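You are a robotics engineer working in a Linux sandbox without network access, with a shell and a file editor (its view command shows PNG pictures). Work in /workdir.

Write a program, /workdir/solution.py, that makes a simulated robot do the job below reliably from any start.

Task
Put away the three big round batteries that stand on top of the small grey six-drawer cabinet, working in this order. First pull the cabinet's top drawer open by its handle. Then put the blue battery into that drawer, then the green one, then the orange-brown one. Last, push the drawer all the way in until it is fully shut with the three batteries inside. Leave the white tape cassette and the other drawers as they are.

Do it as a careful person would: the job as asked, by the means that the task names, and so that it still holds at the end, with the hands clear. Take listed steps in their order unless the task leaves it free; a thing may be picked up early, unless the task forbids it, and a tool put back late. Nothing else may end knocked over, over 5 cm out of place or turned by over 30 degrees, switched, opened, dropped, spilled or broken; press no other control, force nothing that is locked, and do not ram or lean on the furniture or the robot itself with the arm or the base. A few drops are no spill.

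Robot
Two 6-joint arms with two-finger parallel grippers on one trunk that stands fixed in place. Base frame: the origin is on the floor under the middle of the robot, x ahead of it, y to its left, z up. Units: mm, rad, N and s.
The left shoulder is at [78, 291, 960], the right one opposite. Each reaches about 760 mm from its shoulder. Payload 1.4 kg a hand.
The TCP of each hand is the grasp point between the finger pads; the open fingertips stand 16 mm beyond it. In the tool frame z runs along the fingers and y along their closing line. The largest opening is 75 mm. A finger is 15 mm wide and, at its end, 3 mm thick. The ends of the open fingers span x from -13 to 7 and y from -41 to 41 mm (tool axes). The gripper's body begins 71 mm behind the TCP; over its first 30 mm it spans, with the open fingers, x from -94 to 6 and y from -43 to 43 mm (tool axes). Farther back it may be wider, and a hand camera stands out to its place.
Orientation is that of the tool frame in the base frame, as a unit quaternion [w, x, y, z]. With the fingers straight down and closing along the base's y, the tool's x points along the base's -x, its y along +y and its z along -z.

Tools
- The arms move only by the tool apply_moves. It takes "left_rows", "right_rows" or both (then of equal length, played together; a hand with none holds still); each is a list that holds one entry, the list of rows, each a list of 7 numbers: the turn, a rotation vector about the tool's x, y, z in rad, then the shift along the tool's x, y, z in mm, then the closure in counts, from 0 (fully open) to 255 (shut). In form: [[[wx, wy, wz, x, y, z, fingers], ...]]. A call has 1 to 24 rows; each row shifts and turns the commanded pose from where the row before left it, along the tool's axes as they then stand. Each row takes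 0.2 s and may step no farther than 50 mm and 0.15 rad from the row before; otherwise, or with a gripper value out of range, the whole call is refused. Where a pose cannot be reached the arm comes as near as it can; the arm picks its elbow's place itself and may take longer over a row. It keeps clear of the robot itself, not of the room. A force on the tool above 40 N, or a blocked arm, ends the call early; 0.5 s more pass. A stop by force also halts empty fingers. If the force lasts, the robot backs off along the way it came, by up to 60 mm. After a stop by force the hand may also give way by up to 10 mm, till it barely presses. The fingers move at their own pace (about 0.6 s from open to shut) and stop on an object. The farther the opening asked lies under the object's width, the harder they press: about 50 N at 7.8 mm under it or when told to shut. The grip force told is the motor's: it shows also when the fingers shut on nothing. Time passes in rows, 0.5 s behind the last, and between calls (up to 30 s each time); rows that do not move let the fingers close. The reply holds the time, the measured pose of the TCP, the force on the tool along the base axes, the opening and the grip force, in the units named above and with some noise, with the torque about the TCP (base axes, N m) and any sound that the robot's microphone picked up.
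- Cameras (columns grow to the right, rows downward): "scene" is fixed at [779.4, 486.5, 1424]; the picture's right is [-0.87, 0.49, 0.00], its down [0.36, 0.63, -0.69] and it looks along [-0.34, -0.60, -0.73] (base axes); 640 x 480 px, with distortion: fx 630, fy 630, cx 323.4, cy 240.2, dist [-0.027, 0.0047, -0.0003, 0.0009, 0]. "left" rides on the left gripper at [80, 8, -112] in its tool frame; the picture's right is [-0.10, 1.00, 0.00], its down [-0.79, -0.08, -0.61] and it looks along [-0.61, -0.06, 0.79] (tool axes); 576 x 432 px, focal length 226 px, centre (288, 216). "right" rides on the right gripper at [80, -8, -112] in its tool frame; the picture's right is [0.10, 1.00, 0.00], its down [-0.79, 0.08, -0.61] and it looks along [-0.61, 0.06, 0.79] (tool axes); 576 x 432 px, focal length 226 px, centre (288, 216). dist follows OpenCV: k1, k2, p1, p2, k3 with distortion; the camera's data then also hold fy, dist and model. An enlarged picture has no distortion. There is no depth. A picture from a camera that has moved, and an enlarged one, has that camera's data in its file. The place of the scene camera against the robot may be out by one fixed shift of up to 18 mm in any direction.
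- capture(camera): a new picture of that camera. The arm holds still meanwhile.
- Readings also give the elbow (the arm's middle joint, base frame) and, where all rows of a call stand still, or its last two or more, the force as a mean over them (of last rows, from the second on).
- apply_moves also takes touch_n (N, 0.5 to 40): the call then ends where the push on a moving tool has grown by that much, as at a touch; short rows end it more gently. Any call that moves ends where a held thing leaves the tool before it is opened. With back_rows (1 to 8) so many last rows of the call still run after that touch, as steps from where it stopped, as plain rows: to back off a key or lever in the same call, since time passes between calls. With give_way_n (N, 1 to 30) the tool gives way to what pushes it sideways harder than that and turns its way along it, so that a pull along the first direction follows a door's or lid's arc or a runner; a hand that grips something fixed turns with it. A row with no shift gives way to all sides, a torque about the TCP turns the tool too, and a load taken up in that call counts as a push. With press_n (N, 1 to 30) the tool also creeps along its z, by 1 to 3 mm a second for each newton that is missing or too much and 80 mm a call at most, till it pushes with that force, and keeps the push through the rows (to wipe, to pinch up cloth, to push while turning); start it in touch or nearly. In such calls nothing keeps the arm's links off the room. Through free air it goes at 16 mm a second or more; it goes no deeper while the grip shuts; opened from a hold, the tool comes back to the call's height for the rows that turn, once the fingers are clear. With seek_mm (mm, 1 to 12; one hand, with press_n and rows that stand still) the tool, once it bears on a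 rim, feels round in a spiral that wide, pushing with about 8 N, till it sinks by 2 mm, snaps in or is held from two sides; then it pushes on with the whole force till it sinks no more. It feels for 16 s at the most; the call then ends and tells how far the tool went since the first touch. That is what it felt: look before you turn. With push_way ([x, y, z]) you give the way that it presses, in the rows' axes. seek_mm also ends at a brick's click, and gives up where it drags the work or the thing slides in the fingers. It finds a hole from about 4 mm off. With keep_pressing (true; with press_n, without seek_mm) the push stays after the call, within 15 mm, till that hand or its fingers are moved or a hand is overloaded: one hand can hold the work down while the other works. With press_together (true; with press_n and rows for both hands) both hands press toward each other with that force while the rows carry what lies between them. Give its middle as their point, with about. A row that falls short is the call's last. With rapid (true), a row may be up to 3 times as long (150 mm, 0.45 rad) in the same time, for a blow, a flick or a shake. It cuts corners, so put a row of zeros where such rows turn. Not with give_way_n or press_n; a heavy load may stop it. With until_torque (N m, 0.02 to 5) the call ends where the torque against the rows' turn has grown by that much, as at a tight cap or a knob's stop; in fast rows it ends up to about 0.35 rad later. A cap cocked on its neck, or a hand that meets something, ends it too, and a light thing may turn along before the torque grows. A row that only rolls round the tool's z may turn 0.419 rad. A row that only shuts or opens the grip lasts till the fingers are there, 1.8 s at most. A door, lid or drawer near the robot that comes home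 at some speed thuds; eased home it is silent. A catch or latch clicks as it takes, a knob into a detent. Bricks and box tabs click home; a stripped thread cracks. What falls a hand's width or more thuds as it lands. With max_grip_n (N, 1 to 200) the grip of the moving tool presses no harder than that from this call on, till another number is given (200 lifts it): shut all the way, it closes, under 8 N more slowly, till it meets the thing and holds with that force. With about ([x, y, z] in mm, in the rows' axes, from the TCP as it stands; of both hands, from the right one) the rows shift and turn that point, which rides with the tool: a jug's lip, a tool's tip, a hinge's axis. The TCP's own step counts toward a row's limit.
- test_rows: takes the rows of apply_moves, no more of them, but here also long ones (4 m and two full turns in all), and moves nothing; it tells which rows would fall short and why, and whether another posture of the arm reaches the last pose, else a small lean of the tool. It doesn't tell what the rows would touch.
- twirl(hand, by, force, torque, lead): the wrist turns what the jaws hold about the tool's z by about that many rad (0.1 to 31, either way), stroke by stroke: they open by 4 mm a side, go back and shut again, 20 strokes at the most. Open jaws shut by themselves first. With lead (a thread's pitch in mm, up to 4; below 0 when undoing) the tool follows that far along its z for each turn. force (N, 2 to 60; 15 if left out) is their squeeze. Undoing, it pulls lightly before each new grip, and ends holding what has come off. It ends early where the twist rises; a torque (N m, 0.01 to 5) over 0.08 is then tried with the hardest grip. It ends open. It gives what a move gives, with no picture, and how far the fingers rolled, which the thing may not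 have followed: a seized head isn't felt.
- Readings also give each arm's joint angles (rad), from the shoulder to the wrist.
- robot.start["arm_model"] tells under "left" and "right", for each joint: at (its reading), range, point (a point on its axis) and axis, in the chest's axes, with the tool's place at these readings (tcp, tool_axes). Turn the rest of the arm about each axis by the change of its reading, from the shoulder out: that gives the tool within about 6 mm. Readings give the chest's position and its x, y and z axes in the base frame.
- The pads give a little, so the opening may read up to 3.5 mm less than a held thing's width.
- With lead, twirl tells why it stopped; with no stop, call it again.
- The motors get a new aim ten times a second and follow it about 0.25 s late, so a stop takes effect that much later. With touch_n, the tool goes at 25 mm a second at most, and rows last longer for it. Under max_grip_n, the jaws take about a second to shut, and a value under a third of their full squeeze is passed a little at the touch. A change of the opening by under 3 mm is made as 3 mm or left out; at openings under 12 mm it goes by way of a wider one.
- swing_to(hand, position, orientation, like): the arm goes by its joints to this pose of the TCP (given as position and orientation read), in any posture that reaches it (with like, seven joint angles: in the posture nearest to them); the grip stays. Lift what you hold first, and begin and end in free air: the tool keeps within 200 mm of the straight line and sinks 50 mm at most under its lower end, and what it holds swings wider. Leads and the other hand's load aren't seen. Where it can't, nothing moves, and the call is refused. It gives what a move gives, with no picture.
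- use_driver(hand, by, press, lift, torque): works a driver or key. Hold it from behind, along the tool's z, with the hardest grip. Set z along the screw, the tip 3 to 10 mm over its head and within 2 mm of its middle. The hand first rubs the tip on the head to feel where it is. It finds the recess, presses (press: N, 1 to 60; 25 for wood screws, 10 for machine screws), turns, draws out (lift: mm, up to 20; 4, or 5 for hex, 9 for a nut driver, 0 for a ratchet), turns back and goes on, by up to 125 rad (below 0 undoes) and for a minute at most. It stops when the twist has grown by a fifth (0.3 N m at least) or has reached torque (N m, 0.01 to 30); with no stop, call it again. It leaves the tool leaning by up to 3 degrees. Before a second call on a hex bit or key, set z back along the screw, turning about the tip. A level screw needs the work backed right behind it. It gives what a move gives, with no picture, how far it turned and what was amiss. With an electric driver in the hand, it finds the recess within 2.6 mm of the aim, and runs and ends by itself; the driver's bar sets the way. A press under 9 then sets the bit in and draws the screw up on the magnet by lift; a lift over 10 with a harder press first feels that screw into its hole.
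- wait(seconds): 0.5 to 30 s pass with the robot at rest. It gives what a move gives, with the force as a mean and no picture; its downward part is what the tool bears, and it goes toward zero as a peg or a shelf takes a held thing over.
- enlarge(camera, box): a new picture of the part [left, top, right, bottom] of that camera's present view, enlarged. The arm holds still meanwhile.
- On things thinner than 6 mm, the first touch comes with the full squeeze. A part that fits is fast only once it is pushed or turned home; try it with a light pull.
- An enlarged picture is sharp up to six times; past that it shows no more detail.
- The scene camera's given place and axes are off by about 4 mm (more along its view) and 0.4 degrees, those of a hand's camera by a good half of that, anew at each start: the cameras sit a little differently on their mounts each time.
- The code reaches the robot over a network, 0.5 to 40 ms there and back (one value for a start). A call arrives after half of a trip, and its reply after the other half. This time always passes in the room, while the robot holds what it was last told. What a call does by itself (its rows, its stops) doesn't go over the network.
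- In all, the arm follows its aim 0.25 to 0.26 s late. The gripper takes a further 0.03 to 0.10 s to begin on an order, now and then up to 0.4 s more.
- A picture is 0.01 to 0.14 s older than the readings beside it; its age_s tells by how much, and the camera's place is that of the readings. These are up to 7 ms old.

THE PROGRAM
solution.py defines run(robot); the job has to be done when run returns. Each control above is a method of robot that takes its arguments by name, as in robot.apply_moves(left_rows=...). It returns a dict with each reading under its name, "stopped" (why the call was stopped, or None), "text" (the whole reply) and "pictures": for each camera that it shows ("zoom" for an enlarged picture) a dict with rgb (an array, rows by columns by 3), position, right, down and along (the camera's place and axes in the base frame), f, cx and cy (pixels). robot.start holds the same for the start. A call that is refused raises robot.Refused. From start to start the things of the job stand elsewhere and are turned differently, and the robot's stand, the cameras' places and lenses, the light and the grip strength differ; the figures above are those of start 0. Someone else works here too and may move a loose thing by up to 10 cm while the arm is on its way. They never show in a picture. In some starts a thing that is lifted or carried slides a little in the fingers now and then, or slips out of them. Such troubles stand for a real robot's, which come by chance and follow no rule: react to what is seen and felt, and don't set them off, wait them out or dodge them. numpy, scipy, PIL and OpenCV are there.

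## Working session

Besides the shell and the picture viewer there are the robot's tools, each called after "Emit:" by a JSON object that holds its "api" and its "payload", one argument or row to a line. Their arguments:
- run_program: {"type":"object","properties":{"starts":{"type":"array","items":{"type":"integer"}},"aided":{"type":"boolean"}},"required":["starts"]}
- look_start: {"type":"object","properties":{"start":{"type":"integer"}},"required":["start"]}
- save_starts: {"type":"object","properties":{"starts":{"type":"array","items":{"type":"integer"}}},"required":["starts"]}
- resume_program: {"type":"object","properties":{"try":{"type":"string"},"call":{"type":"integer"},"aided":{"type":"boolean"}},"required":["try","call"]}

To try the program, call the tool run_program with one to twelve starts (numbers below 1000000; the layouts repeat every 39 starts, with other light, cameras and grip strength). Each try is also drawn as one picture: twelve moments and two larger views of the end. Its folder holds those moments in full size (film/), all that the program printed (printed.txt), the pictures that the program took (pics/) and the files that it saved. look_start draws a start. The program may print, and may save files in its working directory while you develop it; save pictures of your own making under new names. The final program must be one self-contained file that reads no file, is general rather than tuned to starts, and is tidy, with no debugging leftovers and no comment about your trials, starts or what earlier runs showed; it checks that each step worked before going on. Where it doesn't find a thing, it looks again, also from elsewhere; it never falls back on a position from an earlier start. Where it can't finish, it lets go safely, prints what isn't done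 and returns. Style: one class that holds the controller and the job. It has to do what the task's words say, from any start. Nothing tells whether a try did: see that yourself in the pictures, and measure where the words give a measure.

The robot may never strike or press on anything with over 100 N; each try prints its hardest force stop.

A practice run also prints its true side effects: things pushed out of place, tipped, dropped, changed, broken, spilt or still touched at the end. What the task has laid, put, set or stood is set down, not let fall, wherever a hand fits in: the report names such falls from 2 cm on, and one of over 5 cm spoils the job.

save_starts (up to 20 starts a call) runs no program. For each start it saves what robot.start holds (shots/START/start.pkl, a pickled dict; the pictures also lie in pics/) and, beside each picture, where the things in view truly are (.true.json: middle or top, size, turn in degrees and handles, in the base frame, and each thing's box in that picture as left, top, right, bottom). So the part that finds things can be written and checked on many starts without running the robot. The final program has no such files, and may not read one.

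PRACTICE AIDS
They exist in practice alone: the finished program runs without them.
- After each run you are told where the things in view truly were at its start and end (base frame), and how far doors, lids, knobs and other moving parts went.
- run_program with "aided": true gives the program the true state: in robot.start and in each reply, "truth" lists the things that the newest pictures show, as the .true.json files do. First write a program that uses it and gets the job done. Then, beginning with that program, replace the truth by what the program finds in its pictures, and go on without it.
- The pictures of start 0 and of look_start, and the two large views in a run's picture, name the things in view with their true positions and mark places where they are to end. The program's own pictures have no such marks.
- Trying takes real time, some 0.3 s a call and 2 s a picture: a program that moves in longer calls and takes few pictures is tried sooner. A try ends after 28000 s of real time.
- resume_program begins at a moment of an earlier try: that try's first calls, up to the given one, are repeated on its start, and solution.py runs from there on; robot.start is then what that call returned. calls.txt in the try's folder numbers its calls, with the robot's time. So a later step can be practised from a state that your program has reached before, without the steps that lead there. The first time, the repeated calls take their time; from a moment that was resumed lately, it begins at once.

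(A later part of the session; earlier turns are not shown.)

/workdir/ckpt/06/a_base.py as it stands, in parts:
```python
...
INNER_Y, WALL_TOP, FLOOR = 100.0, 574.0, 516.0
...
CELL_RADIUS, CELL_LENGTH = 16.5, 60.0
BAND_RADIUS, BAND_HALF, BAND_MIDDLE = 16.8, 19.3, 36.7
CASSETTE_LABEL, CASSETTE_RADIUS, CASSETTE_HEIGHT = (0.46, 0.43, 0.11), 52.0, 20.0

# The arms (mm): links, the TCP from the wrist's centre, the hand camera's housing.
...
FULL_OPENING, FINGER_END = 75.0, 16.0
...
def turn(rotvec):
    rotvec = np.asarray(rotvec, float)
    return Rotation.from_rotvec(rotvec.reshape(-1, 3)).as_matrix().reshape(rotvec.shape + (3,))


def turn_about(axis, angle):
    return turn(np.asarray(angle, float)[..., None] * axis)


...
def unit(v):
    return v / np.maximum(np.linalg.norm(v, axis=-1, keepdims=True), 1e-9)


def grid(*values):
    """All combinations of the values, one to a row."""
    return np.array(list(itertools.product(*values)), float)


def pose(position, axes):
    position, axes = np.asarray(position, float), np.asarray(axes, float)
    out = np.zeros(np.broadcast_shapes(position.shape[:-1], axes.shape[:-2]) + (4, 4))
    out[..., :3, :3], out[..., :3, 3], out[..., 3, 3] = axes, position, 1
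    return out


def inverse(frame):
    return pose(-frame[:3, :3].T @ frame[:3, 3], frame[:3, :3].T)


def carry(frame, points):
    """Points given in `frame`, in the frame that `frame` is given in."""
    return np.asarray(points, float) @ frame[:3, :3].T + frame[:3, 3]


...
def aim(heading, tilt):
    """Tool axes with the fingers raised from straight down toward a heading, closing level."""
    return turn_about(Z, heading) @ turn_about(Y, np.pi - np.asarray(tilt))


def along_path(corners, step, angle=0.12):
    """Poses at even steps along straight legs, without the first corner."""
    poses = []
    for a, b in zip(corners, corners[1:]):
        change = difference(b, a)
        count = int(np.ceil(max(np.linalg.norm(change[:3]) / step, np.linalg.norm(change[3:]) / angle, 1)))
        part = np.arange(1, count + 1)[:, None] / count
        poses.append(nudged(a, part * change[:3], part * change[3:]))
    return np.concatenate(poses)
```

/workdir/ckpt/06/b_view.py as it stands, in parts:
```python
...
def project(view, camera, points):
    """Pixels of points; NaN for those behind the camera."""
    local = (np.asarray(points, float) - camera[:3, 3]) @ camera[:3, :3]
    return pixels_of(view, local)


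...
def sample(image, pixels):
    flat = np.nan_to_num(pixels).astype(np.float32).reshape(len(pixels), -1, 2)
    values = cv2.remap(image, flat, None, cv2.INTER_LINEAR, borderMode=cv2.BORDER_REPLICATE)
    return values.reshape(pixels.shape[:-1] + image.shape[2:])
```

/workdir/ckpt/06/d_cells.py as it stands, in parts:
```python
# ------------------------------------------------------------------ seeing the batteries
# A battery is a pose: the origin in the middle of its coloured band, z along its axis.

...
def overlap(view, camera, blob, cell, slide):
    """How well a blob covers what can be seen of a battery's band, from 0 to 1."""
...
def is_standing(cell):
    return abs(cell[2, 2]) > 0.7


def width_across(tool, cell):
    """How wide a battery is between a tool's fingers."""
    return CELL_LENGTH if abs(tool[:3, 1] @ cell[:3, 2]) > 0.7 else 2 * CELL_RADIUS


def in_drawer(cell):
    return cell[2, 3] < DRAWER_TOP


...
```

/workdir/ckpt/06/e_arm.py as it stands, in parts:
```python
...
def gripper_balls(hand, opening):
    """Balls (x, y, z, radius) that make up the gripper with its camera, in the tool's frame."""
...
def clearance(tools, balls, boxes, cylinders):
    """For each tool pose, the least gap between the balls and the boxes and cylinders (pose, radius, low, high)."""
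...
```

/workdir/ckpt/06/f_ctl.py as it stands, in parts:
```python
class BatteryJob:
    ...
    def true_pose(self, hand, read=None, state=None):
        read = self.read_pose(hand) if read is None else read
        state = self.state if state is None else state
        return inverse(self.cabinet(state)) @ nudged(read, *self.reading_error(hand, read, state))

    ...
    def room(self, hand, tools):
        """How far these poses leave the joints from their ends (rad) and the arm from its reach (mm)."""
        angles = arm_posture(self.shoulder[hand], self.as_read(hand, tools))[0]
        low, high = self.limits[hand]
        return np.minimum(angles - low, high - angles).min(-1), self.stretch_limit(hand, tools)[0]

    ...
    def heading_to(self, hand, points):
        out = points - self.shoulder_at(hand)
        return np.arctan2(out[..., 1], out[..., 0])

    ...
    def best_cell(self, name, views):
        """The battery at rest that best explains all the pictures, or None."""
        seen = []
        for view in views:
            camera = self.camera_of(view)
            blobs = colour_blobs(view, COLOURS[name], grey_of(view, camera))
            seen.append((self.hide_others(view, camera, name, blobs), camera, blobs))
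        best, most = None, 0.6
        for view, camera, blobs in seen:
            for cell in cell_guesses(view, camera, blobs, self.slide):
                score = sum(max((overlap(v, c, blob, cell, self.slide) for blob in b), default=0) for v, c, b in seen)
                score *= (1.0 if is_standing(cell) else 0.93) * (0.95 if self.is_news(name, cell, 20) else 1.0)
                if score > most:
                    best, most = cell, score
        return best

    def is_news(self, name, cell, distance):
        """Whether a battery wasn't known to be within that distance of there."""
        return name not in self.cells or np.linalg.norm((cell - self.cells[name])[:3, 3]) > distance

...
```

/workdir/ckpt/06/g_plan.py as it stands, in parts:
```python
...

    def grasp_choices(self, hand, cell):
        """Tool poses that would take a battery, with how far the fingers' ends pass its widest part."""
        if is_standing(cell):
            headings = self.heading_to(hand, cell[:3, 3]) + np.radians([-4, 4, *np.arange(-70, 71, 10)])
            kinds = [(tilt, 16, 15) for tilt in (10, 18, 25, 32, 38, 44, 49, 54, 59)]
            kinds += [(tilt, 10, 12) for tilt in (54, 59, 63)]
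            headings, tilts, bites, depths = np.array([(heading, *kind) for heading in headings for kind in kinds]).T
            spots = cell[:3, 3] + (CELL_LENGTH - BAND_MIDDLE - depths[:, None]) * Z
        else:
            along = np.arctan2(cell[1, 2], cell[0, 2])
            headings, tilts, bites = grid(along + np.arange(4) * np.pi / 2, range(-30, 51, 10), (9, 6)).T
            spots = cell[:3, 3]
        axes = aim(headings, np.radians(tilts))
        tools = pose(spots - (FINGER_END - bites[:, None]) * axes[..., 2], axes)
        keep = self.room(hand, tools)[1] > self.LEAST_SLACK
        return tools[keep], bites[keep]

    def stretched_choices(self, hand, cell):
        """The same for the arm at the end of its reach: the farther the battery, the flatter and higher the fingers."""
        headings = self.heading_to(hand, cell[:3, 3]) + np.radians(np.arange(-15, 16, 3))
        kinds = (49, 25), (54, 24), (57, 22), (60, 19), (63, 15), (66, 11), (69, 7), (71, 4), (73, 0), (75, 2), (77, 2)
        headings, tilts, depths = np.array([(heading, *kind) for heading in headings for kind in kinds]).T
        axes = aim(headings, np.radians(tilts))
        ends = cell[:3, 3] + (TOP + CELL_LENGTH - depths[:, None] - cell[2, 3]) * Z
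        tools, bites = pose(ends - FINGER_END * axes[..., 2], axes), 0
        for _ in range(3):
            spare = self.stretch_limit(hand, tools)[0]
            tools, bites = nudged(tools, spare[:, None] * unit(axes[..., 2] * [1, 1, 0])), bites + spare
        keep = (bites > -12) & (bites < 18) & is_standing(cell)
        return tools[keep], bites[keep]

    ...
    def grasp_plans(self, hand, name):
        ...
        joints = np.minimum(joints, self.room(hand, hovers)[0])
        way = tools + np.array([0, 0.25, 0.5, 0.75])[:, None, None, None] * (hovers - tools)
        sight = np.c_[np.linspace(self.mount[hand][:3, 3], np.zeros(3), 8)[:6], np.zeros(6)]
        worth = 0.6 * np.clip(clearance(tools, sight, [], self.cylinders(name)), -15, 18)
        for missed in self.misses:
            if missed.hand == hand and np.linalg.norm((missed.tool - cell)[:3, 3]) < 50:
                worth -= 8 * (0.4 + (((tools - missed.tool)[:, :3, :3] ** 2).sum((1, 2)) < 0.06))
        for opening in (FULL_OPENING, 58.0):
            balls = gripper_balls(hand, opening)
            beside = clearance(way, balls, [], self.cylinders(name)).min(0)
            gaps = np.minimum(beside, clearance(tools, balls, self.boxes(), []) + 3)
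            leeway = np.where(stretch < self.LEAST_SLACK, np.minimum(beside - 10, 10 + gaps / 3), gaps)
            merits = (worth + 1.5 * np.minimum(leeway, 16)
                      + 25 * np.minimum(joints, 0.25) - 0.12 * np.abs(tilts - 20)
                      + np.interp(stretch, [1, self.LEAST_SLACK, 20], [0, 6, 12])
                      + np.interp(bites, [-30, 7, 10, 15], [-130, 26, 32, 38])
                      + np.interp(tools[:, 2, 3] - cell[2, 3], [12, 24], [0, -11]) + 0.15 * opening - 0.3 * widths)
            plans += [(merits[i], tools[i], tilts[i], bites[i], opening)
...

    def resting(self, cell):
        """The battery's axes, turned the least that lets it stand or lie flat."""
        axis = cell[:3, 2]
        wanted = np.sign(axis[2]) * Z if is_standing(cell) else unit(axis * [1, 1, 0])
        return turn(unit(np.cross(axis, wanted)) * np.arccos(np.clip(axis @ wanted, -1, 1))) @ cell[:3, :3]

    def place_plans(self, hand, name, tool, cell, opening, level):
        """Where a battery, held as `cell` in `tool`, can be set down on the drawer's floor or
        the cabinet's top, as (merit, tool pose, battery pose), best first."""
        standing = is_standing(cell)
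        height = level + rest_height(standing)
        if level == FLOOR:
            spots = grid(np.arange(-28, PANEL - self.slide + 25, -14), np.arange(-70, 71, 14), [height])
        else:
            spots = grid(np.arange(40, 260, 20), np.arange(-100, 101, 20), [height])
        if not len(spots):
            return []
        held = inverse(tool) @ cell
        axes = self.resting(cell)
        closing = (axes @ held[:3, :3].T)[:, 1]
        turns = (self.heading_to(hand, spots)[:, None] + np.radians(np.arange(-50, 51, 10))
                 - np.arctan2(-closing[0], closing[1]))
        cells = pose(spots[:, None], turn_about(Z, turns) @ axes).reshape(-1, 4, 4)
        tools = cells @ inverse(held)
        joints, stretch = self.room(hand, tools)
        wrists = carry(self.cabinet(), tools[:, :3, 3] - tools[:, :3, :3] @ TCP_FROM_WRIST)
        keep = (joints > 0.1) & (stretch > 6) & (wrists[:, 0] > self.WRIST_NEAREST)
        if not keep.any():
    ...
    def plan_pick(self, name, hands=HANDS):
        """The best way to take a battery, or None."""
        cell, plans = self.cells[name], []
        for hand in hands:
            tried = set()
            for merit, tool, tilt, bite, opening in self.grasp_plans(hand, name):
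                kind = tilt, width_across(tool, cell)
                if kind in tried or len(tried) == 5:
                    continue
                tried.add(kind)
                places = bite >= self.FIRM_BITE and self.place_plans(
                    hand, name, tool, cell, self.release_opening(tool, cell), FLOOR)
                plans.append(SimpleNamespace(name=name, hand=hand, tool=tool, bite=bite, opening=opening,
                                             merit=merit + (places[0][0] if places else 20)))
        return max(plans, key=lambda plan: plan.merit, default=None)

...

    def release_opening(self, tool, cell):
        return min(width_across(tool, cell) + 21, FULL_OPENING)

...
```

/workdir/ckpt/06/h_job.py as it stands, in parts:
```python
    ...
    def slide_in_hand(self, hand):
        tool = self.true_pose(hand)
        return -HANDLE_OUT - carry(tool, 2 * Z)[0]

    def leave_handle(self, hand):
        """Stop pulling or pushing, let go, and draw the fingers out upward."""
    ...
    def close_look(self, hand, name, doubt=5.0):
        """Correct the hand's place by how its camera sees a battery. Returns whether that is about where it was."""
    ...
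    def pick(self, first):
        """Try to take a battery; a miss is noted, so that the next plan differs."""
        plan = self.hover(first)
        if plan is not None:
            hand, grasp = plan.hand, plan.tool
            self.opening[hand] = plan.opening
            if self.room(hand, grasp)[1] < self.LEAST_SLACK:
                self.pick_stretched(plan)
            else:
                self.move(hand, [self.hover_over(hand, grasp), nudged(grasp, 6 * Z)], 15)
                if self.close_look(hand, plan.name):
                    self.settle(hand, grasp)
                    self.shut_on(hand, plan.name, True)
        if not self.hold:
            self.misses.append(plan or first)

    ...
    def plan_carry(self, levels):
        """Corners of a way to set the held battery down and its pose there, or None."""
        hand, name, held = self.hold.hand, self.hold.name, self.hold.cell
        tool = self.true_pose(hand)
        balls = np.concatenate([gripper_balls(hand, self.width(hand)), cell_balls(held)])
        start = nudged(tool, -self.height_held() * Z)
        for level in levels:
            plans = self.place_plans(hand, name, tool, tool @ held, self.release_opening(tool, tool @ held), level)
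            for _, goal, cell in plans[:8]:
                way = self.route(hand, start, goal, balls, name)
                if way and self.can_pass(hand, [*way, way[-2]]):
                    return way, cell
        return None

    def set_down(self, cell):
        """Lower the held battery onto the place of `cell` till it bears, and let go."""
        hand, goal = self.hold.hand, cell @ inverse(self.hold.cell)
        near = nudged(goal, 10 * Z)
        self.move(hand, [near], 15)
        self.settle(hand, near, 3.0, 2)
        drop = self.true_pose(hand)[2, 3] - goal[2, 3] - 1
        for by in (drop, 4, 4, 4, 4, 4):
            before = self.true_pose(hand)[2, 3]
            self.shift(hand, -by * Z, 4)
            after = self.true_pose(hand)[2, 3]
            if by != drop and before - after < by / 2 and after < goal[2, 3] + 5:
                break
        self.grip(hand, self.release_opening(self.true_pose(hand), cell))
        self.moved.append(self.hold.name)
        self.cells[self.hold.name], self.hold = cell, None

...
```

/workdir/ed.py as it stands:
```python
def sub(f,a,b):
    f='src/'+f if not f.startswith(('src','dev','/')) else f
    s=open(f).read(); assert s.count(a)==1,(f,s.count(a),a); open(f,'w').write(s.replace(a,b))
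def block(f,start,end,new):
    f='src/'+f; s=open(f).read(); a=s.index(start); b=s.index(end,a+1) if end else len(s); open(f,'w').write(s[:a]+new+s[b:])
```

```bash
cd /workdir; cat devwrap.py; cat dbg.py; cat tr.sh; cat chk.py; cat t7.py; cat t11.py
```

```text
# ======== dev wrapper (never in the final program)
import pickle, time, traceback
np.set_printoptions(precision=1,suppress=True,linewidth=170)
class Spy:
    def __init__(s,robot):
        s.r=robot; s.start=robot.start; s.Refused=robot.Refused; s.log=[]; s.truth={}; s.n=0; s.f=open('trace.txt','w'); s.job=None; s.C=None; s.note(robot.start); s.tc=[]; s.moves=[]
    def p(s,*a): print(*a,file=s.f,flush=True)
    def note(s,r):
        t=r.get('truth') or []
        for x in t:
            if x['name']=='top manuals cabinet drawer':
                a=-np.array(x['axis']); a/=np.linalg.norm(a); o=np.array(x['handles'][0])+(40+x['now'])*a; o[2]=0
                if s.C is None: s.C=pose(o,turn(np.arctan2(a[1],a[0])*Z))
                s.truth['slide']=x['now']
        c=[x for x in t if x['name']=='d cell']
        if c and s.C is not None: s.truth['cells']=[(*carry(inverse(s.C),x['centre']).round().astype(int).tolist(),x['tilt']) for x in c]
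    def __getattr__(s,k):
        def call(**a):
            r=getattr(s.r,k)(**a); s.n+=1; old=str(s.truth); s.note(r); j=s.job
            import sys; f=sys._getframe(1); st=[]
            while f:
                if f.f_code.co_name not in('w','run','persist','<listcomp>') and 'self' in f.f_locals and f.f_locals['self'] is j: st.append(f.f_code.co_name)
                f=f.f_back
            st='<'.join(x for x in st if x not in('play','picture'))
            if k=='apply_moves':
                h='left' if 'left_rows' in a else 'right'; q0=j.read_pose(h); j.reading=r; T=j.true_pose(h); c=j.command[h]; cs=[c]
                for w in a[h+'_rows'][0]: c=c@pose(w[3:6],turn(w[:3])); cs.append(c)
                s.moves.append(dict(n=s.n,h=h,st=st,before=q0,cmds=np.array(cs),read=j.read_pose(h),q=r[h+'_joint angles'],F=r[h+'_ft_force']))
                ex=[l for l in r['text'].split('\n') if not l.startswith(('left_','right_','chest','time','stops so far')) and 'joints allow' not in l]
                s.p(s.n,r['time'],h[0],len(a[h+'_rows'][0]),st,T[:3,3],'F',np.round(r[h+'_ft_force']).astype(int),'w',r[h+'_width'],*ex)
            elif k=='test_rows' and 'every row' not in r['text']: s.p(s.n,'test',list(a)[0][0],r['text'][r['text'].find('(row'):][:50])
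            for c,p in (r.get('pictures') or {}).items():
                q=dict(p); q['rgb']=cv2.imencode('.webp',p['rgb'],[cv2.IMWRITE_WEBP_QUALITY,97])[1]
                s.log.append(dict(n=s.n,cam=a.get('camera',c),pic=q,st=st,truth=dict(s.truth),state=j.state.copy(),cov=j.covariance.copy(),slide=j.slide,cells=dict(j.cells),holding=j.hold and (j.hold.hand,j.hold.cell),sighted=dict(j.sighted),read={x:y for x,y in j.reading.items() if x not in('pictures','text','truth')}))
            if str(s.truth)!=old: s.p('   TRUTH',s.n,s.truth)
            return r
        return call
def run(robot):
    s=Spy(robot); j=s.job=BatteryJob(s); s.p('   TRUTH',s.truth)
    def wrap(name,fmt):
        if not hasattr(j,name): return
        g=getattr(j,name)
        def w(*a,**k):
            t=time.process_time(); r=g(*a,**k); o=fmt(r,*a)
            if o is not None: s.p('  >',name,o,f'{time.process_time()-t:.1f}s')
            return r
        setattr(j,name,w)
    def cs(c): return f"{(c[:3,3]-6.5*c[:3,2]*is_standing(c))}{'' if is_standing(c) else ' L'+str(round(np.degrees(np.arctan2(c[1,2],c[0,2]))))}"
    def ts(T): return f"{T[:3,3]} az {np.degrees(np.arctan2(-T[0,1],T[1,1])):.0f} tilt {np.degrees(np.arccos(-T[2,2])):.0f}"
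    def cal(r,v,*a):
        return f"{s.n} {v['name']} {r:.0f} "+(f"{j.state[j.PARTS[v['name']]][6:9]} {np.degrees(j.state[j.PARTS[v['name']]][:6])}" if v['name']!='scene' else '')
    wrap('calibrate',cal)
    wrap('find_cabinet',lambda r:f"{j.state[:2]} {np.degrees(j.state[2]):.1f} err {difference(j.cabinet(),s.C)[:2] if s.C is not None else ''}")
    wrap('note_things',lambda r,*a:' '.join(f"{n[0]}{'' if n in r else '?'}{cs(c)}" for n,c in j.cells.items())+f' cass {j.cassette}')
    wrap('close_look',lambda r,h,n,*a:f'{r} {ts(j.true_pose(h))} s {j.sighted[h]}')
    wrap('plan_pick',lambda r,*a:r and f'{r.hand} {ts(r.tool)} bite {r.bite:.0f} open {r.opening:.0f} room {j.room(r.hand,r.tool)[1]:.0f} lim {np.array(j.stretch_limit(r.hand,r.tool)[1:])} {r.name[0]} m{r.merit:.0f}' or 'None')
    wrap('plan_handle',lambda r,sl:r and f'{r[0]} {np.degrees(r[1:3])} {sl[r[3]-1]}' or 'None')
    wrap('measure_slide',lambda r,*a:f'{r}')
    wrap('plan_carry',lambda r,*a:r and f'{ts(r[0][-1])} via {r[0][1][:3,3]} cell {cs(r[1])}' or 'None')
    wrap('still_held',lambda r,*a:f"{r} "+(f"{j.hold.cell[:3,3]} tilt {np.degrees(np.arctan2(j.hold.cell[0,2],-j.hold.cell[2,2])):.1f}" if j.hold else ''))
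    exec(DEV_HOOK,globals(),dict(j=j,s=s))
    try: j.run()
    except Exception: s.p(traceback.format_exc()); print(traceback.format_exc()[-600:])
    finally: pickle.dump(dict(log=s.log,moves=s.moves,C=s.C,mount=j.mount,shoulder=j.shoulder),open('log.pkl','wb'))
DEV_HOOK=''
import glob,pickle,json,time,sys
from mont import mont
_s=''.join(open(_f).read() for _f in sorted(glob.glob('/workdir/src/[a-y]_*.py'))); open('/tmp/all.py','w').write(_s); exec(compile(_s,'/tmp/all.py','exec'))
np.set_printoptions(precision=1,suppress=True,linewidth=170)
def true_cab(truth):
    t=[t for t in truth if t['name'].startswith('top man')][0]; a=-np.array(t['axis']); a/=np.linalg.norm(a)
    o=np.array(t['handles'][0])+(40+t['now'])*a; o[2]=0
    return pose(o,turn(np.arctan2(a[1],a[0])*Z))
def shot(s):
    return pickle.load(open(f'/workdir/shots/{s}/start.pkl','rb')),json.load(open(f'/workdir/shots/{s}/pics/000_scene.true.json'))['things']
def draw(view,cam,slide=0,im=None,col=(0,0,255)):
    im=view['rgb'][...,::-1].copy() if im is None else im
    m,h,s=edge_pieces(cam[:3,3],slide)[:3]
    for u in project(view,cam,m):
        if np.isfinite(u).all() and abs(u).max()<2000: cv2.circle(im,(round(u[0]*16),round(u[1]*16)),20,col,-1,cv2.LINE_AA,4)
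    return im
def rpose(r,h):
    q=r[h+'_orientation']; return pose(r[h+'_position'],Rotation.from_quat([*q[1:],q[0]]).as_matrix())
def dd(a,b):
    d=difference(a,b); d[3:]=np.degrees(d[3:]); return d
def load(run):
    L=pickle.load(open(f'/workdir/runs/{run}/log.pkl','rb'))
    j=BatteryJob.__new__(BatteryJob); j.mount=L['mount']; j.shoulder=L['shoulder']; L['j']=j
    st=L.get('first_twists') or {h:arm_posture(j.shoulder[h],next((m['before'] for m in L['moves'] if m['h']==h)))[2] for h in HANDS}; j.first_twists=st
    return L
def entry(L,n):
    e=[e for e in L['log'] if e['n']==n][0]; j=L['j']; p=dict(e['pic']); p['rgb']=cv2.imdecode(p['rgb'],1)
    v=make_view(p,e['cam']); j.state=e['state'].copy(); j.covariance=e['cov'].copy(); j.slide=e['slide']; j.cells=dict(e['cells']); j.reading=e['read']; j.sighted=dict(e.get('sighted') or dict.fromkeys(HANDS,np.zeros(3)))
    if e['cam']!='scene': hide_gripper(v,j.mount[e['cam']],j.width(e['cam']))
    return v,e
def dots(im,px,col=(0,0,255),r=1.2):
    for u in px:
        if np.isfinite(u).all() and abs(u).max()<2000: cv2.circle(im,(round(u[0]*16),round(u[1]*16)),int(r*16),col,-1,cv2.LINE_AA,4)
    return im
#!/bin/bash
# tr.sh run from to : trace lines
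sed -n "${2:-1},${3:-999}p" runs/$1/trace.txt | sed -e 's/np.float64//g; s/ hand out of reach, approached as far as the arm can//; s/<is_stowed<stow//; s/<stow//; s/<survey//; s/  */ /g; s/ [0-9]*\.[0-9]s$//' | awk '/TRUTH/{k=$0; sub(/TRUTH [0-9]+/,"",k); sub(/.slide.: [-0-9.]+,/,"",k); if(k==p && !ENVIRON["ALL"])next; p=k}1' | cut -c1-${W:-190}
import sys,glob,re,numpy as np
for d in sorted(glob.glob(f'runs/{sys.argv[1]}*'),key=lambda p:int(p.split('start')[1].split('_')[0])):
    T=open(d+'/trace.txt').read().split('\n'); o=[]; last=None; sl=0; first=None; picks=[]; weak=0; fmax=0; catch=[[0,0]]
    for l in T:
        if 'TRUTH' in l:
            t=eval(l[l.index('{'):]); c=t.get('cells'); sl=t.get('slide',0)
            if c:
                first=first or c
                if last and len(c)==len(last)==3:
                    for k,(a,b) in enumerate(zip(last,c)):
                        if abs(b[3]-a[3])>8: o.append(f'{l.split()[1]}:{"bgo"[k]} tilt {b}')
                        elif np.abs(np.subtract(a,b)[:3]).max()>8 and not re.search('put|set_down|shut_dr|shift<pick_str',prev): o.append(f'{l.split()[1]}:{"bgo"[k]} moved {a[:3]}->{b[:3]}')
                last=c
            continue
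        if l[:1].isdigit():
            prev=l; m=re.search(r' w [\d.]+ (.*)',l)
            if m and m.group(1).strip() not in('heard: click',): o.append(l.split()[0]+':'+l.split()[4][:18]+' '+re.sub(r'.* hand out of reach.*?\(','',m.group(1))[:70])
            m=re.search(r'F \[(.*?)\]',l)
            if m: fmax=max(fmax,np.linalg.norm([float(x) for x in m.group(1).split()]))
            if 'shift<unlatch' in l: catch.append(abs(np.array([float(x) for x in m.group(1).split()]))[:2]); 
            if 'grip<shut_on' in l and float(l.split(' w ')[1].split()[0])<40: picks.append(pp+':'+l.split(' w ')[1].split()[0])
        if '> plan_pick' in l:
            m=re.search(r'(\w)\w+ \[.*az (\S+) tilt (\S+) bite (\S+) open (\d+) room (\S+)',l); pp=f'{m[1]}{m[3]}'+('' if m[4]=='16' else f'b{m[4]}')+('' if m[5]=='75' else 'n')+('S' if float(m[6])<3.5 else '') if m else None
        if '> calibrate' in l and l.split()[4]=='0' and int(l.split()[2])>5: weak+=1
        if re.search(r'> (close_look|still_held) False|> (plan_\w+) None|Traceback',l): o.append(prev.split()[0]+':'+' '.join(l.split()[1:3]))
        if '> measure_slide' in l and (abs(float(l.split()[2].replace('None','0'))-sl)>3): o.append(f'slide {l.split()[2]} vs {sl}')
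    ok=last and len(last)==3 and all(c[2]<560 and c[2]>525 for c in last) and sl<1
    print(d[5:],'OK' if ok else f'?? {sl} {last}',picks,f'weak{weak} F{fmax:.0f} catch{np.linalg.norm(catch,axis=1).max():.0f}/{len(catch)-1}',*o[:12],sep=' | ')
from dbg import *
run=sys.argv[1]; L=load(run); ns=[int(a) for a in sys.argv[2:]]
have=[e['n'] for e in L['log']]
ns=[min(have,key=lambda h:(abs(h-n))) for n in ns]
mont([entry(L,n)[0]['rgb'][...,::-1].copy() for n in ns],'v/a.png',cols=min(4,len(ns)),w=400,labels=ns)
from dbg import *
ims=[]
for run,name,ns in [('049_start46','blue',(77,78,79,63)),('046_start40','blue',(103,104,105,108))]:
    L=load(run); have=[e['n'] for e in L['log']]; j=L['j']
    for n in ns:
        n=min(have,key=lambda h:abs(h-n)); v,e=entry(L,n); cam=j.camera_of(v)
        c=[x for x in L['log'] if x['n']>ns[2]][0]['cells'][name] if n!=63 else e['cells'][name]
        u=project(v,cam,c[:3,3]); r=int(60*v['f']/np.linalg.norm((c-cam)[:3,3]))
        im=cv2.getRectSubPix(v['rgb'][...,::-1].copy(),(2*r,2*r),tuple(map(float,u)))
        ims.append(cv2.resize(im,(300,300),interpolation=cv2.INTER_CUBIC))
cv2.imwrite('v/a.png',np.vstack([np.hstack(ims[:4]),np.hstack(ims[4:])]))
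```

```bash
cd /workdir; ls runs/049_start46; W=170 ./tr.sh 049_start46 60 110 | grep -vE "calibrate|park|travel" | head -90
```

```text
calls.txt
film
film.png
log.pkl
pics
printed.txt
solution.py
trace.txt
 > measure_slide 233.0
 > note_things b[154.5 20.5 650. ] g[107.9 -95.1 649.9] o[ 24.8 26.8 649.9] cass [282.9 43.2 640. ]
 > plan_pick right [155.7 20.9 669. ] az 18 tilt 60 bite 15 open 75 room 0 lim [8.9] b m127
58 69.4 r 5 move<hover<pick [134.7 12.1 726.3] F [-10 -4 4] w 75.0
 > note_things b[158.6 23.1 649. ] g[108. -95.1 649.9] o?[ 24.8 26.8 649.9] cass [281.5 42.3 640. ]
 > close_look True [138.6 15. 722.5] az 18 tilt 60 s [ 3.9 2. -2.6]
 > plan_pick right [153.6 21.1 669.5] az 21 tilt 63 bite 10 open 75 room 17 lim [6.4] b m129
62 73.2 r 10 move<pick [153.9 21.4 675.8] F [-6 -3 4] w 75.0
 > close_look True [154.4 23.3 675.9] az 21 tilt 63 s [ 4.4 3.9 -2.5]
64 74.6 r 4 settle<pick [151.5 20.7 667.1] F [-5 -2 4] w 75.0
65 75.9 r 4 settle<pick [156.2 22.4 671.7] F [-6 -2 3] w 75.0
66 77.3 r 4 settle<pick [155.7 22.1 671.6] F [0 0 1] w 75.0
67 78.6 r 4 settle<pick [152.7 20.9 668.1] F [1 1 0] w 75.0
68 80.3 r 4 grip<shut_on<pick [152.5 21.1 667.9] F [0 1 1] w 32.4
 TRUTH 68 {'slide': 233.1, 'cells': [(156, 20, 650, 0), (108, -95, 650, 0), (25, 27, 650, 0)]}
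69 82.5 r 8 shift<put [139. 15.7 670.2] F [ 5 2 -7] w 32.4
 TRUTH 69 {'slide': 233.1, 'cells': [(141, 13, 651, 3), (108, -95, 650, 0), (25, 27, 650, 0)]}
70 84.6 r 8 shift<put [138.8 15.5 698. ] F [ 4 1 -5] w 32.4
 TRUTH 70 {'slide': 233.1, 'cells': [(140, 13, 679, 4), (108, -95, 650, 0), (25, 27, 650, 0)]}
 > still_held True [ 8.5 -2.2 11.1] tilt -62.1
 > plan_carry [-73.5 -19.2 565.4] az 77 tilt 62 via [ 40.7 -51.2 692.4] cell [-70. -14. 546.2]
73 87.2 r 18 move<put [ 64.2 -33.8 687.7] F [0 1 0] w 0.0 stopped in row 8 (right hand): the held thing left the tool; the commanded pose is now the measured one
 TRUTH 73 {'slide': 233.1, 'cells': [(135, 28, 635, 90), (108, -95, 650, 0), (25, 27, 650, 0)]}
 > still_held False
 > note_things b[140.9 33.3 636.4] L51 g[107.7 -94.8 649.9] o[ 24.6 27.1 649.9] cass [281.5 42.3 640. ]
 > plan_pick None
 > note_things b[140.9 33.2 636.4] L51 g[108.4 -94.4 649.9] o[ 24.7 27.1 649.9] cass [281.5 42.3 640. ]
 > plan_pick None
 > note_things b[141. 33.2 636.4] L51 g[108.3 -94.6 649.9] o[ 24.8 27.1 649.9] cass [281.5 42.3 640. ]
 > plan_pick None
```

```bash
cd /workdir; python3 t11.py; sed -n 1,60p src/c_cab.py
```

```text
# ------------------------------------------------------------------ seeing the cabinet

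def cabinet_boxes(slide):
    """The cabinet and its top drawer, drawn out by `slide`, as boxes (low corner, high corner)."""
    boxes = [((0, -HALF_WIDTH, 0), (DEPTH, HALF_WIDTH, TOP))]
    if slide > PANEL:
        bottom, wall = DRAWER_TOP - DRAWER_PITCH + 1, INNER_Y + 2.5
        boxes += [((-slide, 1 - SEAM_Y, bottom), (PANEL - slide, SEAM_Y - 1, DRAWER_TOP - 1.5)),
                  ((PANEL - slide, -wall, bottom + 5), (0, wall, FLOOR)),
                  ((PANEL - slide, -wall, FLOOR), (0, -INNER_Y, WALL_TOP)),
                  ((PANEL - slide, INNER_Y, FLOOR), (0, wall, WALL_TOP))]
    return np.array(boxes, float)


def cabinet_edges(slide):
    """The straight edges that don't move with the drawer, as (end, end, is a dark seam)."""
    drawn_out = slide > PANEL
    edges = [((x, -HALF_WIDTH, TOP), (x, HALF_WIDTH, TOP), False) for x in (0, DEPTH)]
    for side in (-1, 1):
        outer, seam, wall = side * HALF_WIDTH, side * SEAM_Y, side * (INNER_Y + 2.5)
        edges += [((0, outer, TOP), (DEPTH, outer, TOP), False), ((0, seam, TOP), (DEPTH, seam, TOP), True),
                  ((0, outer, 20), (0, outer, TOP), False), ((DEPTH, outer, 200), (DEPTH, outer, TOP), False),
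                  ((0, seam, 20), (0, seam, DRAWER_TOP - drawn_out * DRAWER_PITCH), True)]
        if drawn_out:
            edges.append(((PANEL - slide, wall, WALL_TOP), (0, wall, WALL_TOP), False))
    for row in range(2 * drawn_out, 6):
        z = DRAWER_TOP - row * DRAWER_PITCH
        edges.append(((0, -SEAM_Y, z), (0, SEAM_Y, z), True))
    return edges


def hidden(eye, points, slide):
    """Which points the cabinet or its drawer hide from the eye; none if `slide` is None."""
    if slide is None:
        return np.zeros(len(points), bool)
    boxes = cabinet_boxes(slide)[:, :, None]
    way = np.where(np.abs(points - eye) < 1e-6, 1e-6, points - eye)
    a, b = (boxes[:, 0] + 0.6 - eye) / way, (boxes[:, 1] - 0.6 - eye) / way
    enter, leave = np.minimum(a, b).max(-1), np.maximum(a, b).min(-1)
    return ((enter < leave) & (enter < 1) & (leave > 0)).any(0)


def edge_pieces(eye, slide, length=20.0):
    """Short pieces of the edges that the eye can see: middles, half vectors, seam flags."""
    middles, halves, seams = [], [], []
    for a, b, seam in cabinet_edges(slide):
        a, b = np.array(a, float), np.array(b, float)
        count = max(1, round(np.linalg.norm(b - a) / length))
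        middles += [a + (b - a) * (i + 0.5) / count for i in range(count)]
        halves += [(b - a) / (2 * count)] * count
        seams += [seam] * count
    seen = ~hidden(eye, np.array(middles), slide)
    return np.array(middles)[seen], np.array(halves)[seen], np.array(seams)[seen]


def line_maps(view, reach, bins=24):
    """For each direction, how near every pixel is to a straight line that runs that way."""
    grey = cv2.GaussianBlur(view["tone"][..., 0], (0, 0), 0.7)
    grey = np.clip((grey - 3.3) * 110, 0, 255).astype(np.uint8)
    found = cv2.createLineSegmentDetector(cv2.LSD_REFINE_STD, 0.8, 0.6, 0.6).detect(grey)[0]
```

View /workdir/v/a.png

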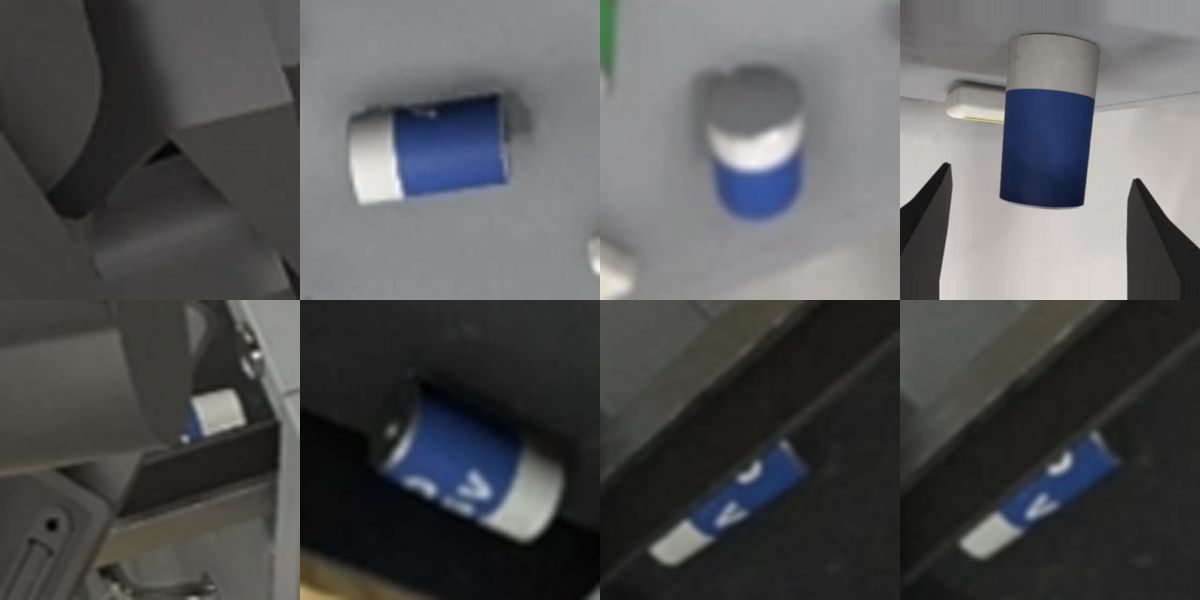

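```bash
cd /workdir; cat > /tmp/e.py <<'EOF'
from ed import *
sub('a_base.py','''def along_path(corners''','''def pointed(axes, wanted):
    """Axes turned the least that brings their z onto a direction."""
    return turn(unit(np.cross(axes[:, 2], wanted)) * np.arccos(np.clip(axes[:, 2] @ wanted, -1, 1))) @ axes


def along_path(corners''')
sub('a_base.py','''BAND_RADIUS, BAND_HALF, BAND_MIDDLE = 16.8, 19.3, 36.7
''','''BAND_RADIUS, BAND_HALF, BAND_MIDDLE = 16.8, 19.3, 36.7
CELL_MIDDLE = (CELL_LENGTH / 2 - BAND_MIDDLE) * Z
''')
sub('d_cells.py','''# A battery is a pose: the origin in the middle of its coloured band, z along its axis.''','''# A battery is a pose: the origin in the middle of its coloured band, z along its axis, away from its white end.''')
block('d_cells.py','def width_across','def in_drawer','''def white_end_back(cell, sightings):
    """A lying battery, turned round if its pictures (view, camera, weight) show the white end ahead."""
    ends = cell[:3, 3] + CELL_RADIUS * Z + np.outer([1, -1], np.arange(23, 35, 2))[..., None] * cell[:3, 2]
    ahead = sum(weight * np.subtract(*sample(view["tone"], project(view, camera, ends))[..., 0].mean(1))
                for view, camera, weight in sightings)
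    return cell @ pose(np.zeros(3), turn(np.pi * X)) if ahead > 0 else cell


def width_across(tool, cell):
    """How wide a battery is between a tool's fingers."""
    slant = min(abs(tool[:3, 1] @ cell[:3, 2]), 1)
    return CELL_LENGTH * slant + 2 * CELL_RADIUS * np.sqrt(1 - slant ** 2)


def as_held(tool, cell):
    """A battery's pose in a tool once the fingers have shut on it, centring it and squaring it up."""
    held = inverse(tool) @ cell
    axes = pointed(held[:3, :3], unit(held[:3, 2] * (Y if abs(held[1, 2]) > 0.7 else X + Z)))
    return pose(held[:3, 3] * (X + Z) - axes @ CELL_MIDDLE * Y, axes)


def held_width(held):
    return width_across(np.eye(4), held)


''')
sub('f_ctl.py','''                score = sum(max((overlap(v, c, blob, cell, self.slide) for blob in b), default=0) for v, c, b in seen)
                score *= (1.0 if is_standing(cell) else 0.93) * (0.95 if self.is_news(name, cell, 20) else 1.0)
                if score > most:
                    best, most = cell, score
''','''                sightings = [(v, c, max((overlap(v, c, blob, cell, self.slide) for blob in b), default=0))
                             for v, c, b in seen]
                score = sum(match for _, _, match in sightings)
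                score *= (1.0 if is_standing(cell) else 0.93) * (0.95 if self.is_news(name, cell, 20) else 1.0)
                if score > most:
                    best, most = cell if is_standing(cell) else white_end_back(cell, sightings), score
''')
block('g_plan.py','    def grasp_choices','    def stretched_choices','''    def grasp_choices(self, hand, cell):
        """Tool poses that would take a battery, with how well the fingers get round it (mm past its widest part)."""
        headings = self.heading_to(hand, cell[:3, 3]) + np.radians([-4, 4, *np.arange(-70, 71, 10)])
        if is_standing(cell):
            kinds = [(tilt, 16, 15) for tilt in (10, 18, 25, 32, 38, 44, 49, 54, 59)]
            kinds += [(tilt, 10, 12) for tilt in (54, 59, 63)]
            headings, tilts, bites, depths = np.array([(heading, *kind) for heading in headings for kind in kinds]).T
            spots, past = cell[:3, 3] + (CELL_LENGTH - BAND_MIDDLE - depths[:, None]) * Z, bites
        else:
            headings = np.r_[headings, np.arctan2(cell[1, 2], cell[0, 2]) + np.arange(4) * np.pi / 2]
            headings, tilts, nearer = grid(headings, (-20, -5, 10, 20, 30, 38, 44, 49, 54), (0, 10, 20)).T
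            along = turn_about(Z, headings)[..., 0] @ cell[:3, 2]
            spots = carry(cell, CELL_MIDDLE - (nearer * along)[:, None] * Z)
            bites, past = 16 - 0.3 * nearer, np.interp(np.abs(tilts), [0, 40], [9, 5])
        axes = aim(headings, np.radians(tilts))
        tools = pose(spots - (FINGER_END - past[:, None]) * axes[..., 2], axes)
        keep = self.room(hand, tools)[1] > self.LEAST_SLACK
        return tools[keep], bites[keep]

''')
block('g_plan.py','    def resting','        """Where a battery, held as','''    def place_plans(self, hand, name, tool, held, level):
''')
sub('g_plan.py','''        """Where a battery, held as `cell` in `tool`, can be set down on the drawer's floor or
        the cabinet's top, as (merit, tool pose, battery pose), best first."""
        standing = is_standing(cell)
''','''        """Where a battery, sitting as `held` in `tool`, can be set down on the drawer's floor or
        the cabinet's top, as (merit, tool pose, battery pose), best first."""
        cell = tool @ held
        standing = is_standing(cell)
''')
sub('g_plan.py','''        held = inverse(tool) @ cell
        axes = self.resting(cell)
''','''        axes = pointed(cell[:3, :3], unit(cell[:3, 2] * (Z if standing else X + Y)))
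''')
sub('g_plan.py','gripper_balls(hand, opening)\n        gaps = clearance(tools, balls, [], things)','gripper_balls(hand, self.release_opening(held))\n        gaps = clearance(tools, balls, [], things)')
sub('g_plan.py','''                kind = tilt, width_across(tool, cell)
''','''                held = as_held(tool, cell)
                kind = tilt, round(held_width(held))
''')
sub('g_plan.py','''self.place_plans(
                    hand, name, tool, cell, self.release_opening(tool, cell), FLOOR)''','''self.place_plans(hand, name, tool, held, FLOOR)''')
sub('g_plan.py','''    def release_opening(self, tool, cell):
        return min(width_across(tool, cell) + 21, FULL_OPENING)''','''    def release_opening(self, held):
        return min(held_width(held) + 21, FULL_OPENING)''')
sub('h_job.py','''        tool = self.true_pose(hand)
        wanted, held = width_across(tool, self.cells[name]), inverse(tool) @ self.cells[name]
        held[1, 3] = 0
''','''        held = as_held(self.true_pose(hand), self.cells[name])
        wanted = held_width(held)
''')
sub('h_job.py','''self.place_plans(hand, name, tool, tool @ held, self.release_opening(tool, tool @ held), level)''','''self.place_plans(hand, name, tool, held, level)''')
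sub('h_job.py','''self.release_opening(self.true_pose(hand), cell)''','''self.release_opening(self.hold.cell)''')
sub('h_job.py','''                if self.close_look(hand, plan.name):
                    self.settle''','''                if self.close_look(hand, plan.name) or not is_standing(self.cells[plan.name]):
                    self.settle''')
sub('devwrap.py','(c[:3,3]-6.5*c[:3,2]*is_standing(c))','(c[:3,3]-6.7*c[:3,2])')
EOF
python3 /tmp/e.py; grep -n "def plan_carry" -A 16 src/h_job.py; ./build.sh dev; W=170 ./tr.sh 049_start45 | grep -vE "calibrate|park|travel" | grep -n -B14 -A6 "stopped" | cut -c1-220
```

```text
283:    def plan_carry(self, levels):
284-        """Corners of a way to set the held battery down and its pose there, or None."""
285-        hand, name, held = self.hold.hand, self.hold.name, self.hold.cell
286-        tool = self.true_pose(hand)
287-        balls = np.concatenate([gripper_balls(hand, self.width(hand)), cell_balls(held)])
288-        start = nudged(tool, -self.height_held() * Z)
289-        for level in levels:
290-            plans = self.place_plans(hand, name, tool, held, level)
291-            for _, goal, cell in plans[:8]:
292-                way = self.route(hand, start, goal, balls, name)
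293-                if way and self.can_pass(hand, [*way, way[-2]]):
294-                    return way, cell
295-        return None
296-
297-    def set_down(self, cell):
298-        """Lower the held battery onto the place of `cell` till it bears, and let go."""
299-        hand, goal = self.hold.hand, cell @ inverse(self.hold.cell)
140-171 203.4 l 4 settle<pick [ 69.5 48.9 663.5] F [-1 -1 1] w 74.5
141-172 205.2 l 4 grip<shut_on<pick [ 69.8 49.1 663.6] F [2 0 0] w 31.9
142- TRUTH 172 {'slide': 242.7, 'cells': [(-63, 45, 545, 0), (-131, -10, 545, 0), (68, 51, 650, 0)]}
143-173 207.3 l 8 shift<put [ 57.9 53. 669.7] F [ 6 -2 -5] w 31.9
144- TRUTH 173 {'slide': 242.7, 'cells': [(-63, 45, 545, 0), (-131, -10, 545, 0), (55, 56, 654, 3)]}
145-174 209.2 l 7 shift<put [ 59.6 52.9 694.1] F [ 6 -3 -5] w 31.9
146- TRUTH 174 {'slide': 242.7, 'cells': [(-63, 45, 545, 0), (-131, -10, 545, 0), (56, 55, 678, 3)]}
147- > still_held True [5.6 1.4 3. ] tilt -57.8
148- > plan_carry [-55.6 -29.4 559. ] az 0 tilt 58 via [ 2. 11.7 685.5] cell [-56. -28. 546.2]
149-177 212.2 l 12 move<put [-65.7 -25.2 671.6] F [ 2 -2 -5] w 31.9
150- TRUTH 177 {'slide': 242.7, 'cells': [(-63, 45, 545, 0), (-131, -10, 545, 0), (-67, -20, 656, 3)]}
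151- > still_held True [5.6 1.6 2.4] tilt -56.3
152-180 215.0 l 10 move<set_down<put [-31.8 -31.8 612.5] F [-4 8 23] w 31.9
153- TRUTH 180 {'slide': 200.6, 'cells': [(-21, 45, 545, 0), (-89, -10, 545, 0), (-26, -28, 602, 5)]}
154:181 217.2 l 17 shift<set_down<put [-27.1 -26.8 608.7] F [ 1 -1 2] w 30.5 stopped in row 9 (left hand): the force on the tool passed its limit at 40 N (the readings are fr
155- TRUTH 181 {'slide': 191.0, 'cells': [(-11, 45, 545, 0), (-79, -10, 545, 0), (-27, -22, 595, 12)]}
156-182 218.5 l 4 shift<set_down<put [-27.1 -26.9 607.9] F [-6 5 8] w 30.5
157-183 219.8 l 4 shift<set_down<put [-25.4 -27.5 607.3] F [-6 5 10] w 30.5
158- TRUTH 183 {'slide': 189.1, 'cells': [(-9, 45, 545, 0), (-77, -10, 545, 0), (-25, -23, 594, 12)]}
159-184 221.2 l 4 shift<set_down<put [-23.3 -28.3 607.4] F [-7 5 10] w 30.5
160- TRUTH 184 {'slide': 186.8, 'cells': [(-7, 45, 545, 0), (-75, -10, 545, 0), (-23, -23, 595, 13)]}
--
179- > plan_handle left [ 90. -24.] -10.0
180-224 267.8 l 11 move<take_handle<shut_drawer [-222.3 8.2 590.2] F [-1 2 3] w 32.4
181-226 269.3 l 4 settle<take_handle<shut_drawer [-237.4 25.2 586.5] F [ 1 -2 -4] w 32.4
182-227 270.6 l 4 settle<take_handle<shut_drawer [-227.9 21.2 601.9] F [ 0 0 -2] w 32.4
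183-228 272.8 l 8 shift<take_handle<shut_drawer [-213.5 -2.3 566. ] F [0 1 3] w 32.4
184- TRUTH 228 {'slide': 169.8, 'cells': [(10, 45, 545, 0), (-58, -10, 545, 0), (-11, -3, 545, 0)]}
185-229 274.1 l 4 settle<take_handle<shut_drawer [-222.9 -2. 553.2] F [0 1 3] w 32.4
186- TRUTH 229 {'slide': 170.0, 'cells': [(10, 45, 545, 0), (-58, -10, 545, 0), (-12, -3, 545, 0)]}
187-230 275.4 l 4 settle<take_handle<shut_drawer [-223.3 -1.7 553.1] F [0 1 2] w 32.4
188-231 276.9 l 4 grip<take_handle<shut_drawer [-218.6 -2.2 554.4] F [0 0 1] w 12.4
189- TRUTH 231 {'slide': 174.4, 'cells': [(5, 45, 545, 0), (-63, -10, 545, 0), (-16, -3, 545, 0)]}
190-232 282.2 l 24 shut_drawer [-39.8 -0.9 551.4] F [-15 8 15] w 11.6 heard: click
191- TRUTH 232 {'slide': -0.0, 'cells': [(180, 45, 545, 0), (112, -10, 545, 0), (158, -2, 545, 0)]}
192-233 283.8 l 5 shut_drawer [-39. 0.1 550.6] F [-18 9 21] w 11.6
193:234 284.6 l 5 shift<shut_drawer [-38.8 0.3 551.2] F [ 5 -4 -4] w 11.6 stopped in row 2 (left hand): the force on the tool passed its limit at 40 N (the readings are from 
194-235 285.9 l 4 leave_handle<shut_drawer [-38.8 0.1 551.1] F [ 5 -3 -1] w 11.6
195-236 287.4 l 4 grip<leave_handle<shut_drawer [-37.8 0.1 550.9] F [ 2 -1 0] w 35.6
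196-237 289.4 l 7 shift<leave_handle<shut_drawer [-63.1 16.3 580.1] F [ 4 -2 -4] w 35.6
197-238 291.3 l 7 shift<leave_handle<shut_drawer [-57.1 12.3 647.1] F [ 3 -2 -3] w 35.6
198-239 293.2 l 7 shift<leave_handle<shut_drawer [-63.5 13.7 750.8] F [ 4 -2 -2] w 35.6
199- > measure_slide None
```

```bash
cd /workdir; W=200 ./tr.sh 049_start45 | grep -vE "calibrate|park|travel" | sed -n '160,180p'; cat runs/049_start45/printed.txt; grep -h "plan_carry" runs/04[0-9]*/trace.txt | sed -e 's/.*az/az/' -e 's/via.*cell//' | awk '{print $4}' | sort -n | uniq -c | tr '\n' ';'
```

```text
 TRUTH 184 {'slide': 186.8, 'cells': [(-7, 45, 545, 0), (-75, -10, 545, 0), (-23, -23, 595, 13)]}
185 222.5 l 4 shift<set_down<put [-20.7 -29. 606.8] F [-7 5 13] w 30.5
 TRUTH 185 {'slide': 184.1, 'cells': [(-4, 45, 545, 0), (-72, -10, 545, 0), (-20, -24, 595, 13)]}
186 223.8 l 4 shift<set_down<put [-20.2 -29.3 606.3] F [-7 6 15] w 30.5
187 225.3 l 4 grip<set_down<put [-21.2 -34.6 605.6] F [-8 5 13] w 54.3
 TRUTH 187 {'slide': 184.4, 'cells': [(-5, 45, 545, 0), (-73, -10, 545, 0), (-26, -3, 545, 0)]}
 > note_things b[ -5.3 45.5 546.2] g[-73.2 -10.8 546.2] o[-28. -1.6 546. ] cass [200.2 -0. 640. ]
 > plan_handle left [ 90. -24.] -10.0
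201 241.3 l 10 move<take_handle<shut_drawer [-280.4 5.9 587. ] F [0 0 2] w 32.4
203 242.8 l 4 settle<take_handle<shut_drawer [-294.6 24.1 588.3] F [ 0 0 -4] w 32.4
204 244.7 l 7 shift<take_handle<shut_drawer [-272.6 -4.6 566.4] F [0 1 2] w 32.4
205 246.1 l 4 settle<take_handle<shut_drawer [-282.6 0.3 551.8] F [0 1 2] w 32.4
206 247.6 l 4 grip<take_handle<shut_drawer [-282.8 -0.1 551.8] F [-1 2 3] w 0.0
207 248.9 l 4 leave_handle<take_handle<shut_drawer [-276.5 -11.1 545.4] F [0 2 3] w 0.0
208 250.6 l 4 grip<leave_handle<take_handle<shut_drawer [-276.2 -11.3 545.6] F [-1 2 3] w 30.0
209 252.5 l 7 shift<leave_handle<take_handle<shut_drawer [-289.3 18.2 580. ] F [ 1 -1 -5] w 30.0
210 254.2 l 6 shift<leave_handle<take_handle<shut_drawer [-277.8 13.8 638.6] F [ 0 -2 -4] w 30.0
211 256.4 l 8 shift<leave_handle<take_handle<shut_drawer [-206.5 19.4 749.7] F [ 0 -1 -2] w 30.0
 > measure_slide 185.0
 > plan_handle left [ 90. -24.] -10.0
224 267.8 l 11 move<take_handle<shut_drawer [-222.3 8.2 590.2] F [-1 2 3] w 32.4
Done: open the top drawer.
Done: put the blue battery in.
Done: put the green battery in.
Done: put the orange-brown battery in.
Done: shut the drawer.
      2 20;      3 21;      2 22;      1 24;      4 26;      2 27;      2 28;      1 31;      4 33;      1 34;      1 35;      1 36;      1 37;      7 38;      8 39;      1 42;      2 43;      3 44;      3 45;      2 48;      4 49;      1 50;      1 51;      2 52;      3 53;      6 54;      2 55;      1 56;      7 57;      9 58;      1 60;      5 61;      3 62;      2 65;      3 66;      1 67;      1 68;      1 70;      1 77;
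```

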